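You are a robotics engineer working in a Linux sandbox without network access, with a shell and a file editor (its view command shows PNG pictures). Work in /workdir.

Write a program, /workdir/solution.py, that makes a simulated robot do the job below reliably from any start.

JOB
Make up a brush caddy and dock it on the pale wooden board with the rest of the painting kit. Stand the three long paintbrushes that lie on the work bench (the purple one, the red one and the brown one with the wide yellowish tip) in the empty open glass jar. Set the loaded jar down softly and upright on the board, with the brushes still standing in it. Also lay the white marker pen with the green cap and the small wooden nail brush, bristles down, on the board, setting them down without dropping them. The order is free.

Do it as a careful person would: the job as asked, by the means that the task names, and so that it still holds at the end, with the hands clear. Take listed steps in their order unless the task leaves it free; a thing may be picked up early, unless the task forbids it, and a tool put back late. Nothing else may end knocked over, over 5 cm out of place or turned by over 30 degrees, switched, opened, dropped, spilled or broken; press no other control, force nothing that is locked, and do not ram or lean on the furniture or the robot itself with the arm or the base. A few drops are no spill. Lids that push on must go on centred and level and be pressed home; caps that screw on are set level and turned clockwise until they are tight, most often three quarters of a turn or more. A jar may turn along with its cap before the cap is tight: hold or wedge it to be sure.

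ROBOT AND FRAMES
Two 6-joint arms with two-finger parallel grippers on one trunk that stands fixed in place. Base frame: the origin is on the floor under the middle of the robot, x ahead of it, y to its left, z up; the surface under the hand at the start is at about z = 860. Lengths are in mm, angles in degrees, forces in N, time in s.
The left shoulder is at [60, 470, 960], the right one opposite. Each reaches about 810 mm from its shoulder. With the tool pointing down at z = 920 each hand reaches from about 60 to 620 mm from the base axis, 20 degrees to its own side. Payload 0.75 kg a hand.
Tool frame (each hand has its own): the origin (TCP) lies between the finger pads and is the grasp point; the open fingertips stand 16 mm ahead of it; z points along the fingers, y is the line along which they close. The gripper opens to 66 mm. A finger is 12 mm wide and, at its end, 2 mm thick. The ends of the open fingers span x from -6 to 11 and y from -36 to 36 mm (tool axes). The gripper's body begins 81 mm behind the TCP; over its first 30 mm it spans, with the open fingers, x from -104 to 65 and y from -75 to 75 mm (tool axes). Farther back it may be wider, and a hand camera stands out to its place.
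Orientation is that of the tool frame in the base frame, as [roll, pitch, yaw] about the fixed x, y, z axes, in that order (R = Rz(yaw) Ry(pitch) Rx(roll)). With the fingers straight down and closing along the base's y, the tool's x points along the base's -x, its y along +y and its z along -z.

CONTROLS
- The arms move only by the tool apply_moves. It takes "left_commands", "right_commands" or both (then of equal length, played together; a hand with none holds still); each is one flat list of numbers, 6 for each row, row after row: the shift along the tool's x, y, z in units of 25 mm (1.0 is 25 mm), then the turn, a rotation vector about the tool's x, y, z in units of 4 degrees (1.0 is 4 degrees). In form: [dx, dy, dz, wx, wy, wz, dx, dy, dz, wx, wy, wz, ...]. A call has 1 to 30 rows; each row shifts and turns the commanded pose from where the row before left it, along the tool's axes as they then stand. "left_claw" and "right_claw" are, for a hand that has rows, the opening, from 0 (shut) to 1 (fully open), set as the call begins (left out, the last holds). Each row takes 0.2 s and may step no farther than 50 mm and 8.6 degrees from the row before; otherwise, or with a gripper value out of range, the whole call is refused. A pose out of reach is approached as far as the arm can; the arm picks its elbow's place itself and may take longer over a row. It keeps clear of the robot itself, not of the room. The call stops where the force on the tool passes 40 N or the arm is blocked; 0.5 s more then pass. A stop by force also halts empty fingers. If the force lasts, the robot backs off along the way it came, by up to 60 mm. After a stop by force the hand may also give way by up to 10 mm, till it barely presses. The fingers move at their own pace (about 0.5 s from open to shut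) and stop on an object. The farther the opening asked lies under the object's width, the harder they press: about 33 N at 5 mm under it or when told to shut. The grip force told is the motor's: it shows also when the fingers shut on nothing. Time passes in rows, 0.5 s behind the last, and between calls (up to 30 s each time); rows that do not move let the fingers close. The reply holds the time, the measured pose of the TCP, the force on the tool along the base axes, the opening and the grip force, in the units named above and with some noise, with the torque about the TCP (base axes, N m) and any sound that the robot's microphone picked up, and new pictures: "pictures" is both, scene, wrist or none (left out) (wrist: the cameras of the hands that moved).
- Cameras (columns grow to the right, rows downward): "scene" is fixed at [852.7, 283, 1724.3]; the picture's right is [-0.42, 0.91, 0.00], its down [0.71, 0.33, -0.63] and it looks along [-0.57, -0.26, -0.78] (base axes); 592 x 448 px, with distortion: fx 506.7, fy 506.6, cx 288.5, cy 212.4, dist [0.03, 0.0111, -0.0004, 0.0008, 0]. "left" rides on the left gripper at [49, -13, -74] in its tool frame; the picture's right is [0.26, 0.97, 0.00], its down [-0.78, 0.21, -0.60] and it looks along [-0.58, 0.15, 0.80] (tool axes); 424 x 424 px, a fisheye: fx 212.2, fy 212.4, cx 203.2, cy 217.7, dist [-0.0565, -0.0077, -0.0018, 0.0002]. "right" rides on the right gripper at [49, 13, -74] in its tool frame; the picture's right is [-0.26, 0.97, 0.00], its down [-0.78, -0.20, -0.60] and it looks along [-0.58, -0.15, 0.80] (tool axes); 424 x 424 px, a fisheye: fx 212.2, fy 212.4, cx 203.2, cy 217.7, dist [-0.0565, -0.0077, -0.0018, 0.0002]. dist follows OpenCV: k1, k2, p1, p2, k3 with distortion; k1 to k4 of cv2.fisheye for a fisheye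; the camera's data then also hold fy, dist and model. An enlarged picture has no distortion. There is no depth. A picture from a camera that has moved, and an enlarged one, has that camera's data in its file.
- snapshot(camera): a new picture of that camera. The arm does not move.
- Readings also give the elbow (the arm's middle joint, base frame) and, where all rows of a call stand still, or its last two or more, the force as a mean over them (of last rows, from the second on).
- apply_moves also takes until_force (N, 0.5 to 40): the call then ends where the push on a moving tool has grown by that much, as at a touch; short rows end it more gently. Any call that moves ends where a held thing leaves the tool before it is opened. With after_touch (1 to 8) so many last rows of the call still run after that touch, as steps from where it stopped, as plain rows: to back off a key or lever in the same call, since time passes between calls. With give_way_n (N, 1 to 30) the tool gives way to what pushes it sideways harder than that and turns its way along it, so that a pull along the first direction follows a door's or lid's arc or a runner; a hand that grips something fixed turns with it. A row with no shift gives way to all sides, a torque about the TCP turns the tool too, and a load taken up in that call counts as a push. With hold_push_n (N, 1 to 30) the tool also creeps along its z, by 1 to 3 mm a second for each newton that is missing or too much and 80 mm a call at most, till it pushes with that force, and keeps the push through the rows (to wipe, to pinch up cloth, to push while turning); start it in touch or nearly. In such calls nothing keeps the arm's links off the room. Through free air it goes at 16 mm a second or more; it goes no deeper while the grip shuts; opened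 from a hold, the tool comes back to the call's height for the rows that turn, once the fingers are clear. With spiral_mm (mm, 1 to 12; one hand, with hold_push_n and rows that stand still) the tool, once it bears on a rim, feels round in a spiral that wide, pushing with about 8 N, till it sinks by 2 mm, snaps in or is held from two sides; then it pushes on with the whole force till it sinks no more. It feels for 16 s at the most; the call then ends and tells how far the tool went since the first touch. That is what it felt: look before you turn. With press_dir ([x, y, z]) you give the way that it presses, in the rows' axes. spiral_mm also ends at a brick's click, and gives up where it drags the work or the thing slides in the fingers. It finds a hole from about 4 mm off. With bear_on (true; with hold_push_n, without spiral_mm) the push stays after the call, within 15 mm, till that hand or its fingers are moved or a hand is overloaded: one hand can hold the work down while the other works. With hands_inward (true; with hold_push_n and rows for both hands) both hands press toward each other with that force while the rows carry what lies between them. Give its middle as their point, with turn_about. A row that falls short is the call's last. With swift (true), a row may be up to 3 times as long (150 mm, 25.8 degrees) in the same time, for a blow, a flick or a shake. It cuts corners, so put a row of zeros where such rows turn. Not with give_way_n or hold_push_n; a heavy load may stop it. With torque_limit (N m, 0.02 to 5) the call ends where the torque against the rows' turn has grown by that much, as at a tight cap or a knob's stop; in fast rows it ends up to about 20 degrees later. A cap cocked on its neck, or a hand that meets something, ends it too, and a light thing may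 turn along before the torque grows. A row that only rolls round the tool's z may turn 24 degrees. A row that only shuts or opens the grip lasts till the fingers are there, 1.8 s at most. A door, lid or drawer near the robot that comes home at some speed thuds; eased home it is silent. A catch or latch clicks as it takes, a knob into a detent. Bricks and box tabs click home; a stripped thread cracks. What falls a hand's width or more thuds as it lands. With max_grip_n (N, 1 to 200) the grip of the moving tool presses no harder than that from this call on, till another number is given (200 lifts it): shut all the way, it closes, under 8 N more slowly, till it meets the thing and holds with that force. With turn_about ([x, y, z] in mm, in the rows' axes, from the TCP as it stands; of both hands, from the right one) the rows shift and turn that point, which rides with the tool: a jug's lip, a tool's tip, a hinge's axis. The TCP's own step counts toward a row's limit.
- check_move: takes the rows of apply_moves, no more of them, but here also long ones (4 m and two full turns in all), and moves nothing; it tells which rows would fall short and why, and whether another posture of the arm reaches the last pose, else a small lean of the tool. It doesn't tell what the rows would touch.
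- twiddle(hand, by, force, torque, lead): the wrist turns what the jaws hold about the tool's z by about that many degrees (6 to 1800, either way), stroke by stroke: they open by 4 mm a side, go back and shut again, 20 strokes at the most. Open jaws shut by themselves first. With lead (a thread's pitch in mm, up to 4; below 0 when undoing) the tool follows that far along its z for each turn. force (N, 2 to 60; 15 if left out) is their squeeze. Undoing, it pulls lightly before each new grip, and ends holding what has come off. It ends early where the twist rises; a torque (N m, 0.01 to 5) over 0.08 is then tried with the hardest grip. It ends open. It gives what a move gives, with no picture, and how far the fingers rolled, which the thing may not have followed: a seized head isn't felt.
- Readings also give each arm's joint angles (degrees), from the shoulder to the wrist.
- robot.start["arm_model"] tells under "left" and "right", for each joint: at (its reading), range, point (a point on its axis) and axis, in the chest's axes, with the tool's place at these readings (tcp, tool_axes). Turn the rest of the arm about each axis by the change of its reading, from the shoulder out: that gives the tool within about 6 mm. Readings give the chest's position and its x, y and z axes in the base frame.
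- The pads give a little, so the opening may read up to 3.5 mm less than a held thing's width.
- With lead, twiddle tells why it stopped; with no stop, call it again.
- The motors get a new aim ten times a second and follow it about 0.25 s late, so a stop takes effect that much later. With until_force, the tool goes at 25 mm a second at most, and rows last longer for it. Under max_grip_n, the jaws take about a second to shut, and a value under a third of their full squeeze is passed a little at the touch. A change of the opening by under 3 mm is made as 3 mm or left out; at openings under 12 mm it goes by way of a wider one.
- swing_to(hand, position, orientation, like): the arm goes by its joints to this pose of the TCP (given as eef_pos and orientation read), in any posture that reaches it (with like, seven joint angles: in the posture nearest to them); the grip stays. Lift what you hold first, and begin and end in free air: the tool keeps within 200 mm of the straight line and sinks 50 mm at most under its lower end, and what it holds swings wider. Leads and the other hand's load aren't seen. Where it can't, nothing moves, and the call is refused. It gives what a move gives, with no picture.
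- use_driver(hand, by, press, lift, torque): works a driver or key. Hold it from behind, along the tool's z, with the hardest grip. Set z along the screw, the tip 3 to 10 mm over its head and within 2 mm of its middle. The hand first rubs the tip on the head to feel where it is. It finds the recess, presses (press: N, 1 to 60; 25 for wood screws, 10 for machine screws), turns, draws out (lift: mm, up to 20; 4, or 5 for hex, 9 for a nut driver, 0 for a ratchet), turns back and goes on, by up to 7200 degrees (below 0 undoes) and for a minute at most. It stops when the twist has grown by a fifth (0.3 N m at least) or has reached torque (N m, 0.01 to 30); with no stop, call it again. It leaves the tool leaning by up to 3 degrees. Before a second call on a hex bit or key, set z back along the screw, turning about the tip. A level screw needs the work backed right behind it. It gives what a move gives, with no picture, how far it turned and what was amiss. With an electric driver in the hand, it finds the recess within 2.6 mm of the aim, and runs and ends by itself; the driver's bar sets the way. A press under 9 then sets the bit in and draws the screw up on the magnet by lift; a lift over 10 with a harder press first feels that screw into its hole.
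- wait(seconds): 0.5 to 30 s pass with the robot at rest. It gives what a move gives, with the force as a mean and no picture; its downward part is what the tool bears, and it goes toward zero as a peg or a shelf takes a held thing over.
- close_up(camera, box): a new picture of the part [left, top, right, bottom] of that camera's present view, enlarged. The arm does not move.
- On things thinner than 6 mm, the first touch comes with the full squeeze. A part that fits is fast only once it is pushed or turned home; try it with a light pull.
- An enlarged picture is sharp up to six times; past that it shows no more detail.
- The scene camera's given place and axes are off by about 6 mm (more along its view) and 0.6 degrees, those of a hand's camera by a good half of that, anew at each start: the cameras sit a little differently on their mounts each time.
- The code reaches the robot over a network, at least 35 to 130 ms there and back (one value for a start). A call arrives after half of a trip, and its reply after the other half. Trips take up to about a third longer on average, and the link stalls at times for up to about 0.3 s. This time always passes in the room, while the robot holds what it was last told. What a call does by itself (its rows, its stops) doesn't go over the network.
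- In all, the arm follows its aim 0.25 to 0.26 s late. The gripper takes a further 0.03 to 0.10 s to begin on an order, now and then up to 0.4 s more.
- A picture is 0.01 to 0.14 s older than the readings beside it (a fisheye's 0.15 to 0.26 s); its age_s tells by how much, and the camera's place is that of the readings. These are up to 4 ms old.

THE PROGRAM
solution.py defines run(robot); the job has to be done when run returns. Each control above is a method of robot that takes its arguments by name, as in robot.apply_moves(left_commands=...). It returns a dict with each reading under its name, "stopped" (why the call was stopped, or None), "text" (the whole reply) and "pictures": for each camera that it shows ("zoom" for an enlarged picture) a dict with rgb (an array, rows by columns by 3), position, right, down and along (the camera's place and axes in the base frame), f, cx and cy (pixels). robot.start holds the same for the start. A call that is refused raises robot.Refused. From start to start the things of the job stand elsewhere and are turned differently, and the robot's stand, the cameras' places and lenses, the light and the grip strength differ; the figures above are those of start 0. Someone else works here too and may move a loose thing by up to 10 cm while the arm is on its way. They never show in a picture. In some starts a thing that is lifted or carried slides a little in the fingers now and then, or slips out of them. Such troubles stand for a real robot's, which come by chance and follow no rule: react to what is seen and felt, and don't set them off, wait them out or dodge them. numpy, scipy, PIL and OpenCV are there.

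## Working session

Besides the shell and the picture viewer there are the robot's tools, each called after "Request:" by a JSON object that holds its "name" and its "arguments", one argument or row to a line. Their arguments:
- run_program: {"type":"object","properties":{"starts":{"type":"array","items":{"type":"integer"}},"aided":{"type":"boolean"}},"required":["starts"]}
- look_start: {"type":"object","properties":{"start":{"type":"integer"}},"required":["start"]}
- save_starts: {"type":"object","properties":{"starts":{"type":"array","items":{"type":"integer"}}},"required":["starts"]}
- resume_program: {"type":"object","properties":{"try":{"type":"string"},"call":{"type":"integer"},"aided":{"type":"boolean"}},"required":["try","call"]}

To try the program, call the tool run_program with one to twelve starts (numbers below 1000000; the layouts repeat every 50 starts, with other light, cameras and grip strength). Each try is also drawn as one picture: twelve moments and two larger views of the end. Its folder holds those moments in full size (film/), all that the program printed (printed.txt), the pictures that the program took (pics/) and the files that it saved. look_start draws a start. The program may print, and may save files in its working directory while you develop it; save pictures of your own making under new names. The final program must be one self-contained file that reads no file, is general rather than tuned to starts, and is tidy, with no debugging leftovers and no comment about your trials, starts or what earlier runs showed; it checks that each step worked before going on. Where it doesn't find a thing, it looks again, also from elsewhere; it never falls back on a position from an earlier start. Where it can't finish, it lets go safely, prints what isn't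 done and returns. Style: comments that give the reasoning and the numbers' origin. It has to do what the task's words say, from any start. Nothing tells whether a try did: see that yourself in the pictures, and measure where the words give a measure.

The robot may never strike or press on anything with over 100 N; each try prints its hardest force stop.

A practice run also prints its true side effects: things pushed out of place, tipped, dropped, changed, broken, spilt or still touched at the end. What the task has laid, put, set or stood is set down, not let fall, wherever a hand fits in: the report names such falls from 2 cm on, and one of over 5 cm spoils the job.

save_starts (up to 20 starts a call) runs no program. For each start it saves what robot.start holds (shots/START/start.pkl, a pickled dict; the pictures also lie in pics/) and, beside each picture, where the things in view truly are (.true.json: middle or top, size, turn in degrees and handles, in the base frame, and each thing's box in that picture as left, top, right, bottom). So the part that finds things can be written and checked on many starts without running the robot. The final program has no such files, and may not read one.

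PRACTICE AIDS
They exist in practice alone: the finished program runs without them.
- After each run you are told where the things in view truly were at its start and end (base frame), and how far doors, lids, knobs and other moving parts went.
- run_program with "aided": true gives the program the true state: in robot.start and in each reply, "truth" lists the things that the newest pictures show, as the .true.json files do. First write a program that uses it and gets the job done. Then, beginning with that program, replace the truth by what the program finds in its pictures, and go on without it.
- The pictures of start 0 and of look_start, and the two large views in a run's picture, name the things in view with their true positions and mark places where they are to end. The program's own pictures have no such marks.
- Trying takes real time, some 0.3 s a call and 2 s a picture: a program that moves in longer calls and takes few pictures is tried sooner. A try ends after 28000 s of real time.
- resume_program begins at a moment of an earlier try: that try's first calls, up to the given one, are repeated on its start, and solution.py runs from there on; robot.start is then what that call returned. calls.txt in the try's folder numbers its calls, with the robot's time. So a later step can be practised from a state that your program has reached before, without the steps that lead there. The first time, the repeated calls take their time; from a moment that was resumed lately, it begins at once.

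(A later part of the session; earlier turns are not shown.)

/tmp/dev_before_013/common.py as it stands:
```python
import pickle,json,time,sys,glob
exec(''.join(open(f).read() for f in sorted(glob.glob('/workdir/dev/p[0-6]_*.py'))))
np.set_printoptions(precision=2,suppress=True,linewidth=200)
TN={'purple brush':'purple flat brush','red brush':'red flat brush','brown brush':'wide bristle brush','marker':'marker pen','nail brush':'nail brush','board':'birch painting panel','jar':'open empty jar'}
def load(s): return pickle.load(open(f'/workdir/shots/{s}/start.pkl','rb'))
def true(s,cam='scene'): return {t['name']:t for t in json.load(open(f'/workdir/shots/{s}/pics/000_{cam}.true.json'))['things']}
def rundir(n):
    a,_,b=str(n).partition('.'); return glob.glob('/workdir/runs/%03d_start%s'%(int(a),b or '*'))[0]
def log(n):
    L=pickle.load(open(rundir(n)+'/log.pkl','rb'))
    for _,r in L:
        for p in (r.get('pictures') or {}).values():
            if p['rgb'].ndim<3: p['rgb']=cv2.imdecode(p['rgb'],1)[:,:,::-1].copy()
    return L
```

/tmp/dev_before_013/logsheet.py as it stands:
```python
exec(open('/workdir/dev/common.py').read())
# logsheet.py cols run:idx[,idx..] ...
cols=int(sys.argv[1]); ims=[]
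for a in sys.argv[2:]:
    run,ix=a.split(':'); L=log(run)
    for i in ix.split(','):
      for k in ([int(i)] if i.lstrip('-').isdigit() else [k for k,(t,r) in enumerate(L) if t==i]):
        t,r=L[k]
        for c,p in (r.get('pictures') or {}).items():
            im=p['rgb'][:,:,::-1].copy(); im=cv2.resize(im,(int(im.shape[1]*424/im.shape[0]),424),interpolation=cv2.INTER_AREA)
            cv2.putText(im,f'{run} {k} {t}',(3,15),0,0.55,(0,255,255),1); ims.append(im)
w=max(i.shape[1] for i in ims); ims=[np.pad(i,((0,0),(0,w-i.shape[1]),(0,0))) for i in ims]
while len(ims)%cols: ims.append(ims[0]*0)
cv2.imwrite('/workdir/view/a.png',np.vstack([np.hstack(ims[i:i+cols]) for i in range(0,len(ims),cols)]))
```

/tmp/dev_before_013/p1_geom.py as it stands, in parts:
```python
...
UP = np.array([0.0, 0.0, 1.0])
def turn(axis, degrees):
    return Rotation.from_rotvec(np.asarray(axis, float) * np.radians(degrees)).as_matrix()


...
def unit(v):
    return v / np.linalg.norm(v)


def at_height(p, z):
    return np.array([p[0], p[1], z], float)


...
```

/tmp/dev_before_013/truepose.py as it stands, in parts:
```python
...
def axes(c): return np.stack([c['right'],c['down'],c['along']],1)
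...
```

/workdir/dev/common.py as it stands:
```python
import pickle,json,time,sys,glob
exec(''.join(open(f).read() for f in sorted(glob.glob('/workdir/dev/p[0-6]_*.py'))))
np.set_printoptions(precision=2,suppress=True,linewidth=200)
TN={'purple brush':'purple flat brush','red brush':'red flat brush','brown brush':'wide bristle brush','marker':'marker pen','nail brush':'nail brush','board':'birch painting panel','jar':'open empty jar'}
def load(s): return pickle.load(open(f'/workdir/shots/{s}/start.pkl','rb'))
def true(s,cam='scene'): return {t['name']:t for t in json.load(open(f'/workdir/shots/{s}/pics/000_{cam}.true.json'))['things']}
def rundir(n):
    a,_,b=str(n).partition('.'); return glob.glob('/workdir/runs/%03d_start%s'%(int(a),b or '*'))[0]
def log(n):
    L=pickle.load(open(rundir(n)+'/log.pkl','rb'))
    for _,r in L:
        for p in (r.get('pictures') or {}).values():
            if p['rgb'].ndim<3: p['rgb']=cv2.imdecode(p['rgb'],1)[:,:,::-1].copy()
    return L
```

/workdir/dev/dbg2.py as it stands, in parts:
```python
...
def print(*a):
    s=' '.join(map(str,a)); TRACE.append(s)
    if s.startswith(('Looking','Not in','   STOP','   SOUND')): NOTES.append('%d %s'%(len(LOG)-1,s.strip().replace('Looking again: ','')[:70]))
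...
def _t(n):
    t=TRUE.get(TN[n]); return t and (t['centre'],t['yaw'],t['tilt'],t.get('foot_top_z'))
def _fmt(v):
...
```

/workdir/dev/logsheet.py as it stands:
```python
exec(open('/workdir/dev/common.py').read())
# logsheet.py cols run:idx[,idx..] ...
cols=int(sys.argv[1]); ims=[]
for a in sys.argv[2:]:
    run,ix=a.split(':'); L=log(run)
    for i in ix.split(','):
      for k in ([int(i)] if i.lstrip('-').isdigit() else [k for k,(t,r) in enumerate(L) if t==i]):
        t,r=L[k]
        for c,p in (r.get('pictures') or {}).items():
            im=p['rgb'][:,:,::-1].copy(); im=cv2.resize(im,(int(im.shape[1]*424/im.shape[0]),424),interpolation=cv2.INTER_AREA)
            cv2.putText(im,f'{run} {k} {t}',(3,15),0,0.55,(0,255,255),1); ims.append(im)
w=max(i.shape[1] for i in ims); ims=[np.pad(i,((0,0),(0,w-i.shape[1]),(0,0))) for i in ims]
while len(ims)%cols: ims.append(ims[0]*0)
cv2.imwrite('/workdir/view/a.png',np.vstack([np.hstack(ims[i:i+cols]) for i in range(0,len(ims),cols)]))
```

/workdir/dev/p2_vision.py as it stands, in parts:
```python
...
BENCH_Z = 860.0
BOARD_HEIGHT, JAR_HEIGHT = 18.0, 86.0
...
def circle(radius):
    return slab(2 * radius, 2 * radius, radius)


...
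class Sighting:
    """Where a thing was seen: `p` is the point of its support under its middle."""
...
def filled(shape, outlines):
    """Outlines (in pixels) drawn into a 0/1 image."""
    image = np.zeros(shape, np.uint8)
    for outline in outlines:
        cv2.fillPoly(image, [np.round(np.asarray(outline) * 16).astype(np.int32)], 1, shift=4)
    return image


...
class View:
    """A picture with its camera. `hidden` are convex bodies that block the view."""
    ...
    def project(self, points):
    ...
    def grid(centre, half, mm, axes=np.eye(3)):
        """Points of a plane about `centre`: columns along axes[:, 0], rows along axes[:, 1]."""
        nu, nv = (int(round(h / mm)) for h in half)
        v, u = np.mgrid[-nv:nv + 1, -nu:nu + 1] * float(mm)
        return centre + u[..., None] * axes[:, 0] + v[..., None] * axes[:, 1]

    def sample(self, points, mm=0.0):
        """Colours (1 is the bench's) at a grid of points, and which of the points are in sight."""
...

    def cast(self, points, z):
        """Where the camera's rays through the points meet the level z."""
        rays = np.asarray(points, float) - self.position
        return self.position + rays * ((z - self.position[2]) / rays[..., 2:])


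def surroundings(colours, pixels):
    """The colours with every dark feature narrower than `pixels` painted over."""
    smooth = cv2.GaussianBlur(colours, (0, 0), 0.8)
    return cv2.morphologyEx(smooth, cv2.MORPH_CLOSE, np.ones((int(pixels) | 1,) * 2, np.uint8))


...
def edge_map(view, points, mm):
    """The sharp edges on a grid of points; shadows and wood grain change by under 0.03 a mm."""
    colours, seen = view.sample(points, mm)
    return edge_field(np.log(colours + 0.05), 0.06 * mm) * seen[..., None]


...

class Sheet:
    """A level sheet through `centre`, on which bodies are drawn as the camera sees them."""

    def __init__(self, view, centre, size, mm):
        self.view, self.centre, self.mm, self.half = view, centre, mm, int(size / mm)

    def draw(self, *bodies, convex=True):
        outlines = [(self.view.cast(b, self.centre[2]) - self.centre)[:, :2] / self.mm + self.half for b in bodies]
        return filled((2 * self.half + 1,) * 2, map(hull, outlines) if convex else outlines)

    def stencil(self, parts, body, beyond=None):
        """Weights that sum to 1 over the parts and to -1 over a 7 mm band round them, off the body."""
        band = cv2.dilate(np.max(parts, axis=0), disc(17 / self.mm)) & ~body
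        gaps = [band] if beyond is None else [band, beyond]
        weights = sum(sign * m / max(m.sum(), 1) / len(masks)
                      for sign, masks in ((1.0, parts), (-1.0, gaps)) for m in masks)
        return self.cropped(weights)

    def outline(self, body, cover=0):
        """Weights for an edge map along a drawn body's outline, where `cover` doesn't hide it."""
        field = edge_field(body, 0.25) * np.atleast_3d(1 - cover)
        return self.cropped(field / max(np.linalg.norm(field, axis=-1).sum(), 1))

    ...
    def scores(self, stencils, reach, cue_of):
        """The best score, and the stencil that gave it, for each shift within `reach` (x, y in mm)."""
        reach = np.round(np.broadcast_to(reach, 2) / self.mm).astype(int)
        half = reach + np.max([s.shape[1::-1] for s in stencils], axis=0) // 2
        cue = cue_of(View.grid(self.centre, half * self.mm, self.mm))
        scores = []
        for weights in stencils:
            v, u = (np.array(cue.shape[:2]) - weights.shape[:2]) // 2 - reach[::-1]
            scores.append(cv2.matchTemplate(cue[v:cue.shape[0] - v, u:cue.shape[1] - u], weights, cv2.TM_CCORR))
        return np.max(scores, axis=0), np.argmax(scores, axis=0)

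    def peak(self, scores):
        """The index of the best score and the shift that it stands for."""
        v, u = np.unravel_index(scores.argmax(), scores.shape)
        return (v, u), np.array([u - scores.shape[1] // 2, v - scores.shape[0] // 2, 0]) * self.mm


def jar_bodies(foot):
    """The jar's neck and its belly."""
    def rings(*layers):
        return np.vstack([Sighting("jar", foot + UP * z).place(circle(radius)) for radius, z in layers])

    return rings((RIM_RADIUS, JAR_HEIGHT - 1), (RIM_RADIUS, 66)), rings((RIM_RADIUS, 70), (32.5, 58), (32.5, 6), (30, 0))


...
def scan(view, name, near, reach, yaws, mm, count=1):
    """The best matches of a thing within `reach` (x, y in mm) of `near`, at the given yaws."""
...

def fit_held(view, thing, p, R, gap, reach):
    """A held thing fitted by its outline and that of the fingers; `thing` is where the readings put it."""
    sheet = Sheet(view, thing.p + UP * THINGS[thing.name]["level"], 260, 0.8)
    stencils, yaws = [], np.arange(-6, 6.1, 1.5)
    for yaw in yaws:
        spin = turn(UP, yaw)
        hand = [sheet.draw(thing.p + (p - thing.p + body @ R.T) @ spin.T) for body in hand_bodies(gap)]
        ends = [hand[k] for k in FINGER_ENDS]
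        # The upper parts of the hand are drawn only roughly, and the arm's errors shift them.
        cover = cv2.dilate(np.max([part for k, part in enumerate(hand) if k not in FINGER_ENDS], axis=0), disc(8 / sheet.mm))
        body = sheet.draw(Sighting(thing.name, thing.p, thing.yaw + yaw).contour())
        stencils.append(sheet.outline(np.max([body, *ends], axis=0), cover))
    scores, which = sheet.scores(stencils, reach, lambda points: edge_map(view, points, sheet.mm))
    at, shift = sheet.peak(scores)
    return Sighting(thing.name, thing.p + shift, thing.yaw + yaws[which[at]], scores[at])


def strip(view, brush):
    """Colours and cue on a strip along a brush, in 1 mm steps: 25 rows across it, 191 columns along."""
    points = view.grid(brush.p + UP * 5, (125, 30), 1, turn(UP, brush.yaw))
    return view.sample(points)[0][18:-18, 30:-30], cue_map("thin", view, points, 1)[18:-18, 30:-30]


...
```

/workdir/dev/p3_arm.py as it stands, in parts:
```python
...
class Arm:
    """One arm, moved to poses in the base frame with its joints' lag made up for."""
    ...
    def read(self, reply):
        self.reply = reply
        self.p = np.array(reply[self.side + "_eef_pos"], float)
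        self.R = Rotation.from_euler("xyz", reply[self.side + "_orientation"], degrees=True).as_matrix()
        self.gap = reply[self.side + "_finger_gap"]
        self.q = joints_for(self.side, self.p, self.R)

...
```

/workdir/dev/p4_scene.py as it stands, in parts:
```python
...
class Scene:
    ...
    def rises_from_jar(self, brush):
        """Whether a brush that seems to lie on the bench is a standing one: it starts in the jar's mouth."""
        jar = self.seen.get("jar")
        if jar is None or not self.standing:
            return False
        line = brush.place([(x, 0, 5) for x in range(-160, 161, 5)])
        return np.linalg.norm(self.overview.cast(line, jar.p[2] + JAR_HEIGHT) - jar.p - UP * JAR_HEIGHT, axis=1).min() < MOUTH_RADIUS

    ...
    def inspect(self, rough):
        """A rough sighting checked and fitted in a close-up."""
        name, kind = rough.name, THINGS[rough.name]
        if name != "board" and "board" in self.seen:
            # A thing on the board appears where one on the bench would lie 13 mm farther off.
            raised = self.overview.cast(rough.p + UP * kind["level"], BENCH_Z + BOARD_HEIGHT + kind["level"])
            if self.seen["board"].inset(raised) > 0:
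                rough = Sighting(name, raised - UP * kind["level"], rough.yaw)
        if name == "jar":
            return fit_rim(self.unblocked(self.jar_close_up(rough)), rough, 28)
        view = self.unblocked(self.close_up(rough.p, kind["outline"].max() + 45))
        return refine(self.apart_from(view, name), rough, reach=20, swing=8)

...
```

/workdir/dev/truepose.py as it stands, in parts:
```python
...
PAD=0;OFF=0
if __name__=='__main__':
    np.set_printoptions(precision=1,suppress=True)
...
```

```bash
cd /workdir && cat > /tmp/v5.py <<'EOF'
exec(open('/workdir/dev/common.py').read())
out=[]
for s in (1,6,10,11,2,17):
    L=log('14.%d'%s)
    for tag in('bring_to_board','pick_jar'):
        print(s,tag,[(i,r[[c for c in r['pictures']][0]+'_finger_gap']) for i,(t,r) in enumerate(L) if t==tag and r['call'][0]=='apply_moves' and r.get('pictures')])
EOF
python3 /tmp/v5.py
```

```text
1 bring_to_board [(35, 35.2), (205, 15.6), (213, 15.6), (221, 15.6), (285, 15.6), (293, 15.6), (301, 15.6), (367, 15.2), (375, 15.2), (383, 15.2), (428, 15.6), (575, 54.8), (576, 54.8)]
1 pick_jar [(565, 66.0), (567, 66.0)]
6 bring_to_board [(28, 15.4), (49, 34.9), (233, 63.1)]
6 pick_jar [(221, 65.9), (222, 65.9), (223, 65.9), (225, 65.9), (226, 65.9), (227, 65.9), (311, 65.9), (312, 65.9), (320, 65.9), (328, 65.9), (336, 65.9), (337, 65.9), (338, 65.9), (339, 65.9), (347, 65.9), (348, 65.9), (349, 65.9)]
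10 bring_to_board [(31, 15.8), (54, 35.0), (176, 54.4)]
10 pick_jar [(162, 65.8), (163, 65.8), (164, 65.8), (166, 65.8), (167, 65.8), (168, 65.8)]
11 bring_to_board [(30, 15.8), (53, 35.3), (170, 54.2)]
11 pick_jar [(159, 65.5), (161, 65.5)]
2 bring_to_board [(27, 35.0), (110, 54.6), (165, 15.4), (173, 15.4), (181, 15.4), (208, 15.4), (216, 15.4), (225, 15.4), (253, 15.4), (261, 15.4), (269, 15.4), (297, 15.4), (305, 15.4), (313, 15.4), (341, 15.4), (349, 15.4), (358, 15.4)]
2 pick_jar [(99, 66.1), (100, 66.1), (101, 66.1), (102, 66.1), (104, 66.1), (427, 65.8), (436, 65.8), (445, 65.8), (454, 65.8), (455, 65.8), (464, 65.8)]
17 bring_to_board [(29, 15.5), (50, 34.9), (132, 55.3), (252, 61.6), (260, 61.6), (268, 61.6)]
17 pick_jar [(123, 66.1), (124, 66.1), (126, 66.1), (127, 66.1), (214, 66.1), (221, 66.1), (222, 66.1), (229, 66.1), (230, 66.1), (237, 66.1), (238, 66.1), (239, 66.1), (241, 66.1), (242, 66.1), (243, 66.1), (244, 66.1), (288, 66.1), (289, 66.1), (290, 66.1)]
```

```bash
cd /workdir && python3 dev/logsheet.py 4 14.1:35,205,576,565 14.6:28,49,233,223 14.11:30,53,170,159 14.17:29,50,132,214
```

```text
(no output)
```

View /workdir/view/a.png

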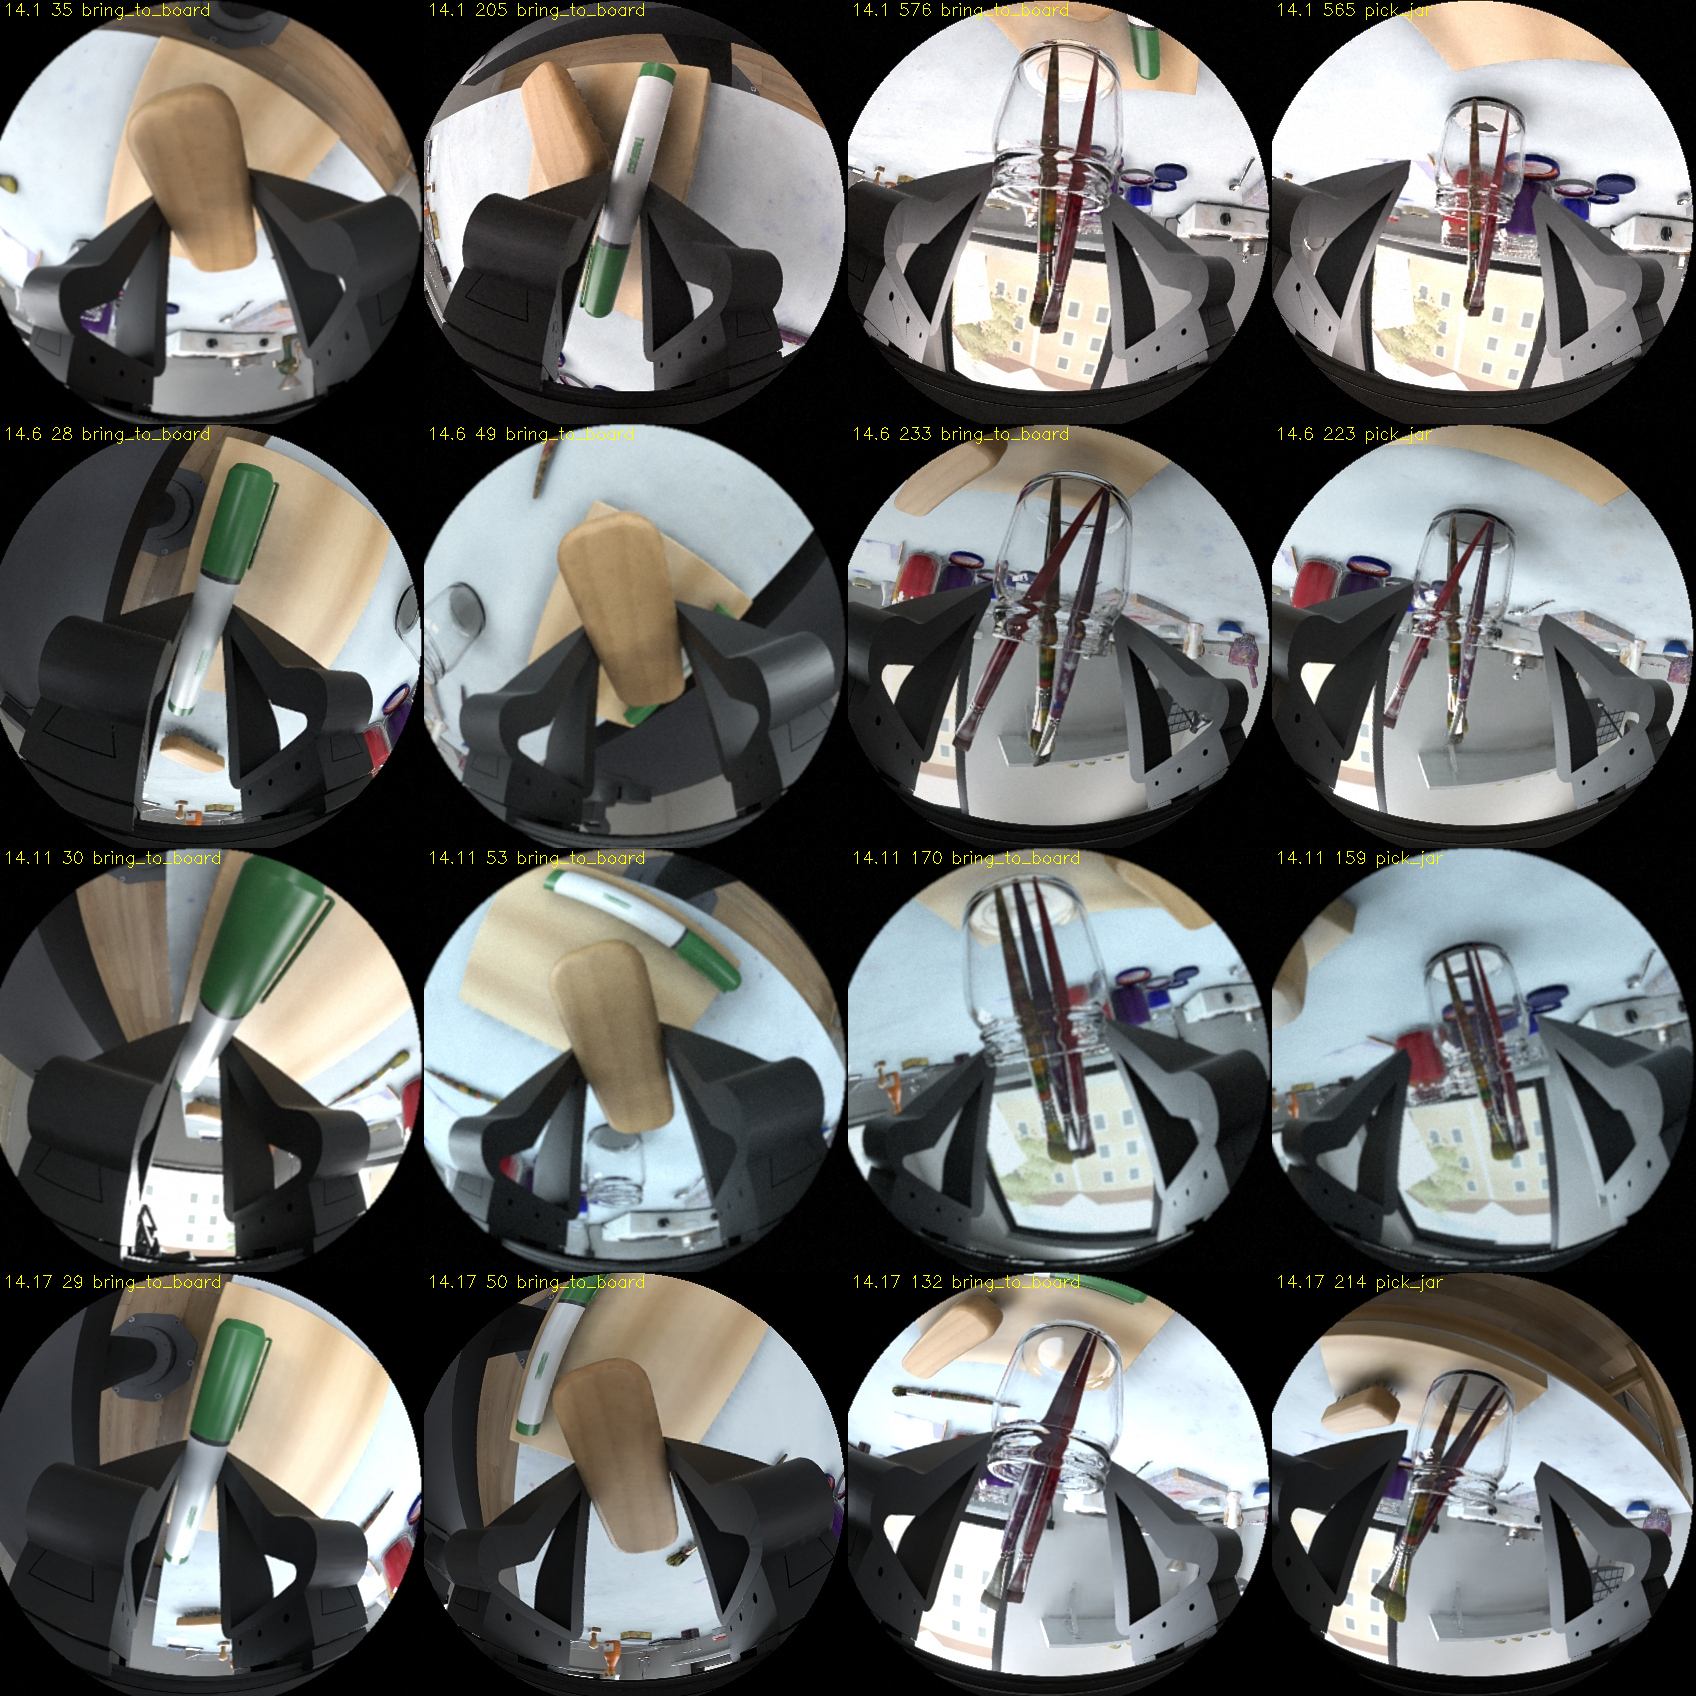

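```bash
cd /workdir && cat > dev/ed.py <<'EOF'
def sub(f,a,b,n=1):
    f='/workdir/dev/'+f; s=open(f).read(); assert s.count(a)>=1,(f,a); open(f,'w').write(s.replace(a,b) if n==0 else s.replace(a,b,n))
def between(f,a,b,new):
    f='/workdir/dev/'+f; s=open(f).read(); i=s.index(a); j=s.index(b,i) if b else len(s); open(f,'w').write(s[:i]+new+s[j:])
EOF
python3 - <<'EOF'
exec(open('/workdir/dev/ed.py').read())
f='p2_vision.py'
between(f,'    def cast(self','def surroundings(','''    def cast(self, points, through, normal=UP):
        """Where the camera's rays through the points meet a plane."""
        rays = np.asarray(points, float) - self.position
        return self.position + rays * ((through - self.position) @ normal / (rays @ normal))[..., None]

    def tilted(self, pivot, about_x, about_y):
        """The view as it would be if the hand were tilted about a point by so many degrees."""
        view, spin = copy.copy(self), turn([1, 0, 0], about_x) @ turn([0, 1, 0], about_y)
        view.position, view.axes = pivot + spin @ (self.position - pivot), spin @ self.axes
        return view


''')
between(f,'class Sheet:','    def stencil(self','''class Sheet:
    """A sheet through `centre`, on which bodies are drawn as the camera sees them. It is level unless given axes."""

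    def __init__(self, view, centre, size, mm, axes=np.eye(3)):
        self.view, self.centre, self.mm, self.half, self.axes = view, centre, mm, int(size / mm), axes

    def draw(self, *bodies, convex=True):
        outlines = [(self.view.cast(body, self.centre, self.axes[:, 2]) - self.centre) @ self.axes[:, :2] / self.mm + self.half
                    for body in bodies]
        return filled((2 * self.half + 1,) * 2, map(hull, outlines) if convex else outlines)

''')
sub(f,'View.grid(self.centre, half * self.mm, self.mm))','View.grid(self.centre, half * self.mm, self.mm, self.axes))')
sub(f,'return (v, u), np.array([u - scores.shape[1] // 2, v - scores.shape[0] // 2, 0]) * self.mm','return (v, u), self.axes[:, :2] @ [u - scores.shape[1] // 2, v - scores.shape[0] // 2] * self.mm')
between(f,'def fit_held(','def strip(','''def fit_jar(view, jar, reach):
    """The jar fitted from the side by a hand camera: its size gives the range, so the fit holds in height too."""
    ahead = unit(at_height(jar.p - view.position, 0))
    sheet = Sheet(view, jar.p + UP * 40, 110, 0.8, np.column_stack([np.cross(UP, ahead), UP, ahead]))
    stencils, poses = [], list(product(np.arange(-reach, reach + 1, 2.5), (-4, 0, 4)))
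    for farther, roll in poses:
        bodies = [(body - UP * 80) @ turn(ahead, roll).T + UP * 80 for body in jar_bodies(np.zeros(3))]
        stencils.append(sheet.outline(sheet.draw(*(jar.p + ahead * farther + body for body in bodies))))
    scores, which = sheet.scores(stencils, reach, lambda points: edge_map(view, points, sheet.mm))
    at, shift = sheet.peak(scores)
    return Sighting("jar", jar.p + ahead * poses[which[at]][0] + shift, 0, scores[at])


def fit_board(view, board, pivot):
    """The board fitted by a hand camera. The hand's tilt about `pivot` is sought too: it would shift far edges."""
    views = [view.tilted(pivot, *tilt) for tilt in product(range(-6, 7, 3), repeat=2)]
    return max((scan(tilted, "board", board.p, 26, board.yaw + np.arange(-6, 7, 3), 2)[0] for tilted in views),
               key=lambda fit: fit.score)


''')
f='p4_scene.py'
sub(f,'self.overview.cast(line, jar.p[2] + JAR_HEIGHT) - jar.p - UP * JAR_HEIGHT','self.overview.cast(line, jar.p + UP * JAR_HEIGHT) - jar.p - UP * JAR_HEIGHT')
sub(f,'BENCH_Z + BOARD_HEIGHT + kind["level"])','UP * (BENCH_Z + BOARD_HEIGHT + kind["level"]))')
EOF
cat > /tmp/v6.py <<'EOF'
exec(open('/workdir/dev/common.py').read())
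def armat(r,side):
    class Rb: start=r
    return Arm(Rb,side)
def sheet(ims,cols):
    while len(ims)%cols: ims.append(ims[0]*0)
    cv2.imwrite('/workdir/view/a.png',np.vstack([np.hstack(ims[i:i+cols]) for i in range(0,len(ims),cols)]))
def lastjar(L,i,n='jar'):
    for k in range(i,0,-1):
        T={x['name']:x for x in L[k][1].get('truth') or []}
        if TN[n] in T: return T[TN[n]]
if __name__=='__main__':
  ims=[]
  for s,ix in ((1,(565,567)),(6,(223,227,312,339)),(10,(164,168)),(11,(159,161)),(2,(102,104,427)),(17,(124,127,214))):
    L=log('14.%d'%s)
    for i in ix:
        r=L[i][1]; side=list(r['pictures'])[0]; arm=armat(r,side); v=arm.view(); t=lastjar(L,i)
        jar=Sighting('jar',at_height(t['centre'],t['foot_top_z'][0])); t0=time.time()
        f=fit_jar(v,jar,22); ah=unit(at_height(arm.R[:,2],0)); d=f.p-jar.p
        print(s,i,side,'ahead %.1f lat %.1f z %.1f'%(d@ah,d@np.cross(UP,ah),d[2]),'score %.2f'%f.score,'%.2fs'%(time.time()-t0))
        im=r['pictures'][side]['rgb'][:,:,::-1].copy()
        for b in jar_bodies(f.p):
            for q in v.project(b): cv2.circle(im,tuple(int(round(x)) for x in q),1,(0,255,0),-1)
        im=cv2.resize(im[20:280,80:340],None,fx=1.5,fy=1.5); cv2.putText(im,f'{s} {i} {f.score:.2f}',(3,15),0,0.55,(0,255,255),1); ims.append(im)
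  sheet(ims,4)
EOF
python3 /tmp/v6.py
```

```text
1 565 left ahead 4.7 lat 14.7 z -14.4 score 0.46 0.71s
1 567 left ahead 3.2 lat 10.4 z -13.6 score 0.49 0.73s
6 223 left ahead -3.8 lat -22.4 z 4.8 score 0.42 0.65s
6 227 left ahead -4.9 lat -22.3 z 5.6 score 0.42 0.65s
6 312 left ahead -4.1 lat -19.3 z 6.4 score 0.28 0.66s
6 339 left ahead 0.3 lat -15.3 z 7.2 score 0.28 0.66s
10 164 left ahead -1.9 lat -1.0 z -0.8 score 0.49 0.67s
10 168 left ahead -1.8 lat -1.8 z -0.8 score 0.45 0.47s
11 159 right ahead -3.3 lat 8.6 z 12.0 score 0.44 0.42s
11 161 right ahead -3.5 lat 7.0 z 12.0 score 0.50 0.43s
2 102 left ahead -4.3 lat -2.0 z -1.6 score 0.51 0.70s
2 104 left ahead -4.3 lat -2.1 z -0.8 score 0.51 0.69s
2 427 left ahead -4.3 lat -2.8 z -4.0 score 0.49 0.50s
17 124 left ahead 11.7 lat -8.2 z -5.6 score 0.42 0.43s
17 127 left ahead 1.7 lat -7.0 z 2.4 score 0.42 0.44s
17 214 left ahead 11.6 lat -10.0 z -2.4 score 0.43 0.48s
```

View /workdir/view/a.png

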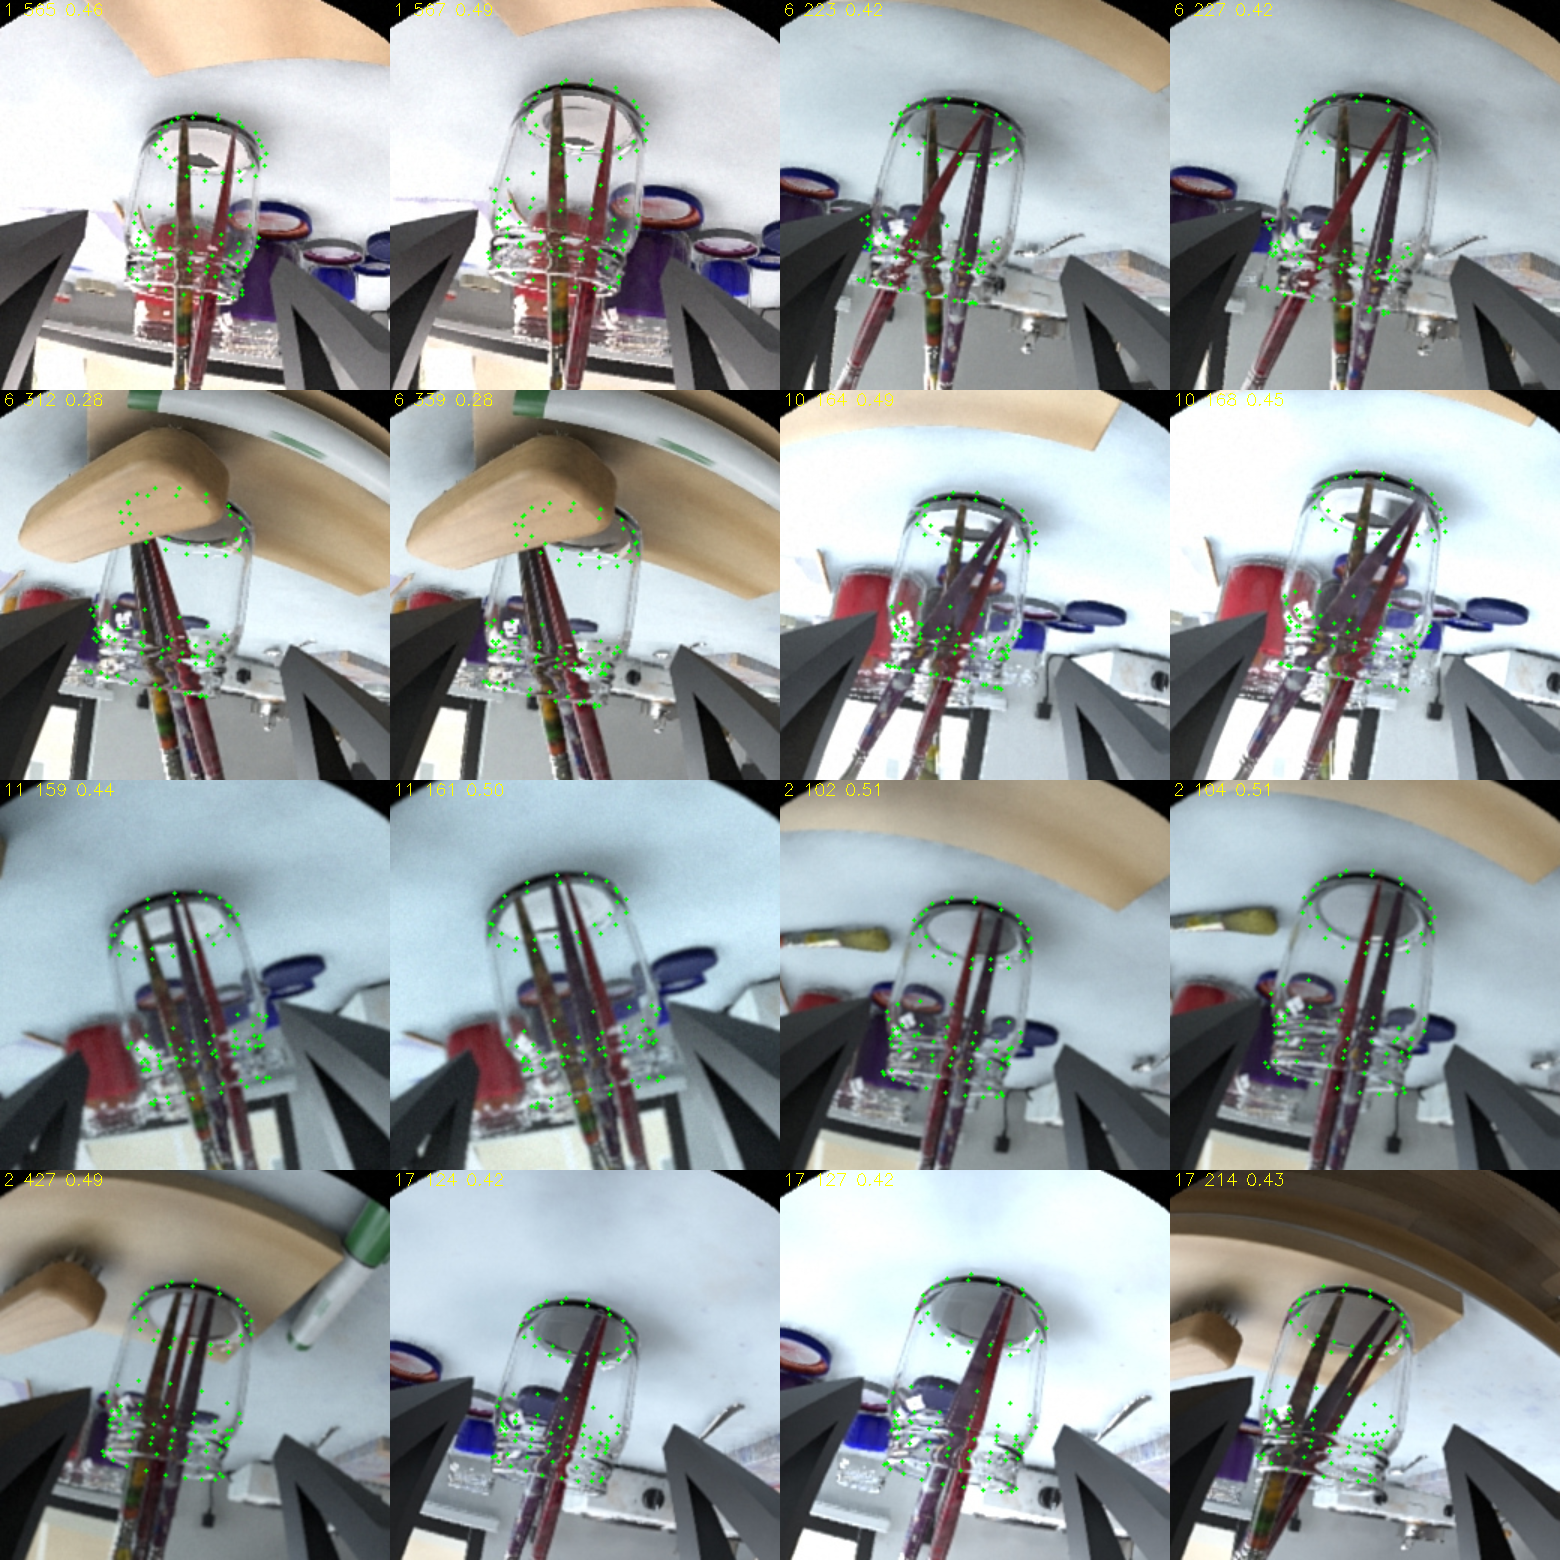

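```bash
cd /workdir && cat > /tmp/v7.py <<'EOF'
exec(open('/tmp/v6.py').read().split("if __name__")[0])
ims=[]
for s,ix in ((1,(567,)),(6,(227,)),(10,(168,)),(11,(161,)),(2,(104,)),(17,(124,127,214))):
    L=log('14.%d'%s)
    for i in ix:
        r=L[i][1]; side=list(r['pictures'])[0]; arm=armat(r,side); v=arm.view(); t=lastjar(L,i)
        jar=Sighting('jar',at_height(t['centre'],t['foot_top_z'][0]))
        f=fit_jar(v,jar,22); ahead=unit(at_height(jar.p-v.position,0)); ax=np.column_stack([np.cross(UP,ahead),UP,ahead])
        P=View.grid(f.p+UP*32,(50,66),0.25,ax); c,seen=v.sample(P)
        im=np.clip(c*200,0,255).astype(np.uint8)[:,:,::-1].copy()
        sh=Sheet(v,f.p+UP*32,100,0.25,ax); b=sh.draw(*jar_bodies(f.p))[400-264:400+265,400-200:400+201]
        e=(cv2.dilate(b,np.ones((3,3)))>b)&((np.indices(b.shape).sum(0)//6)%2==0); im[e]=(0,255,0)
        ims.append(im[::-1].copy())
sheet(ims,4)
EOF
python3 /tmp/v7.py
```

```text
(no output)
```

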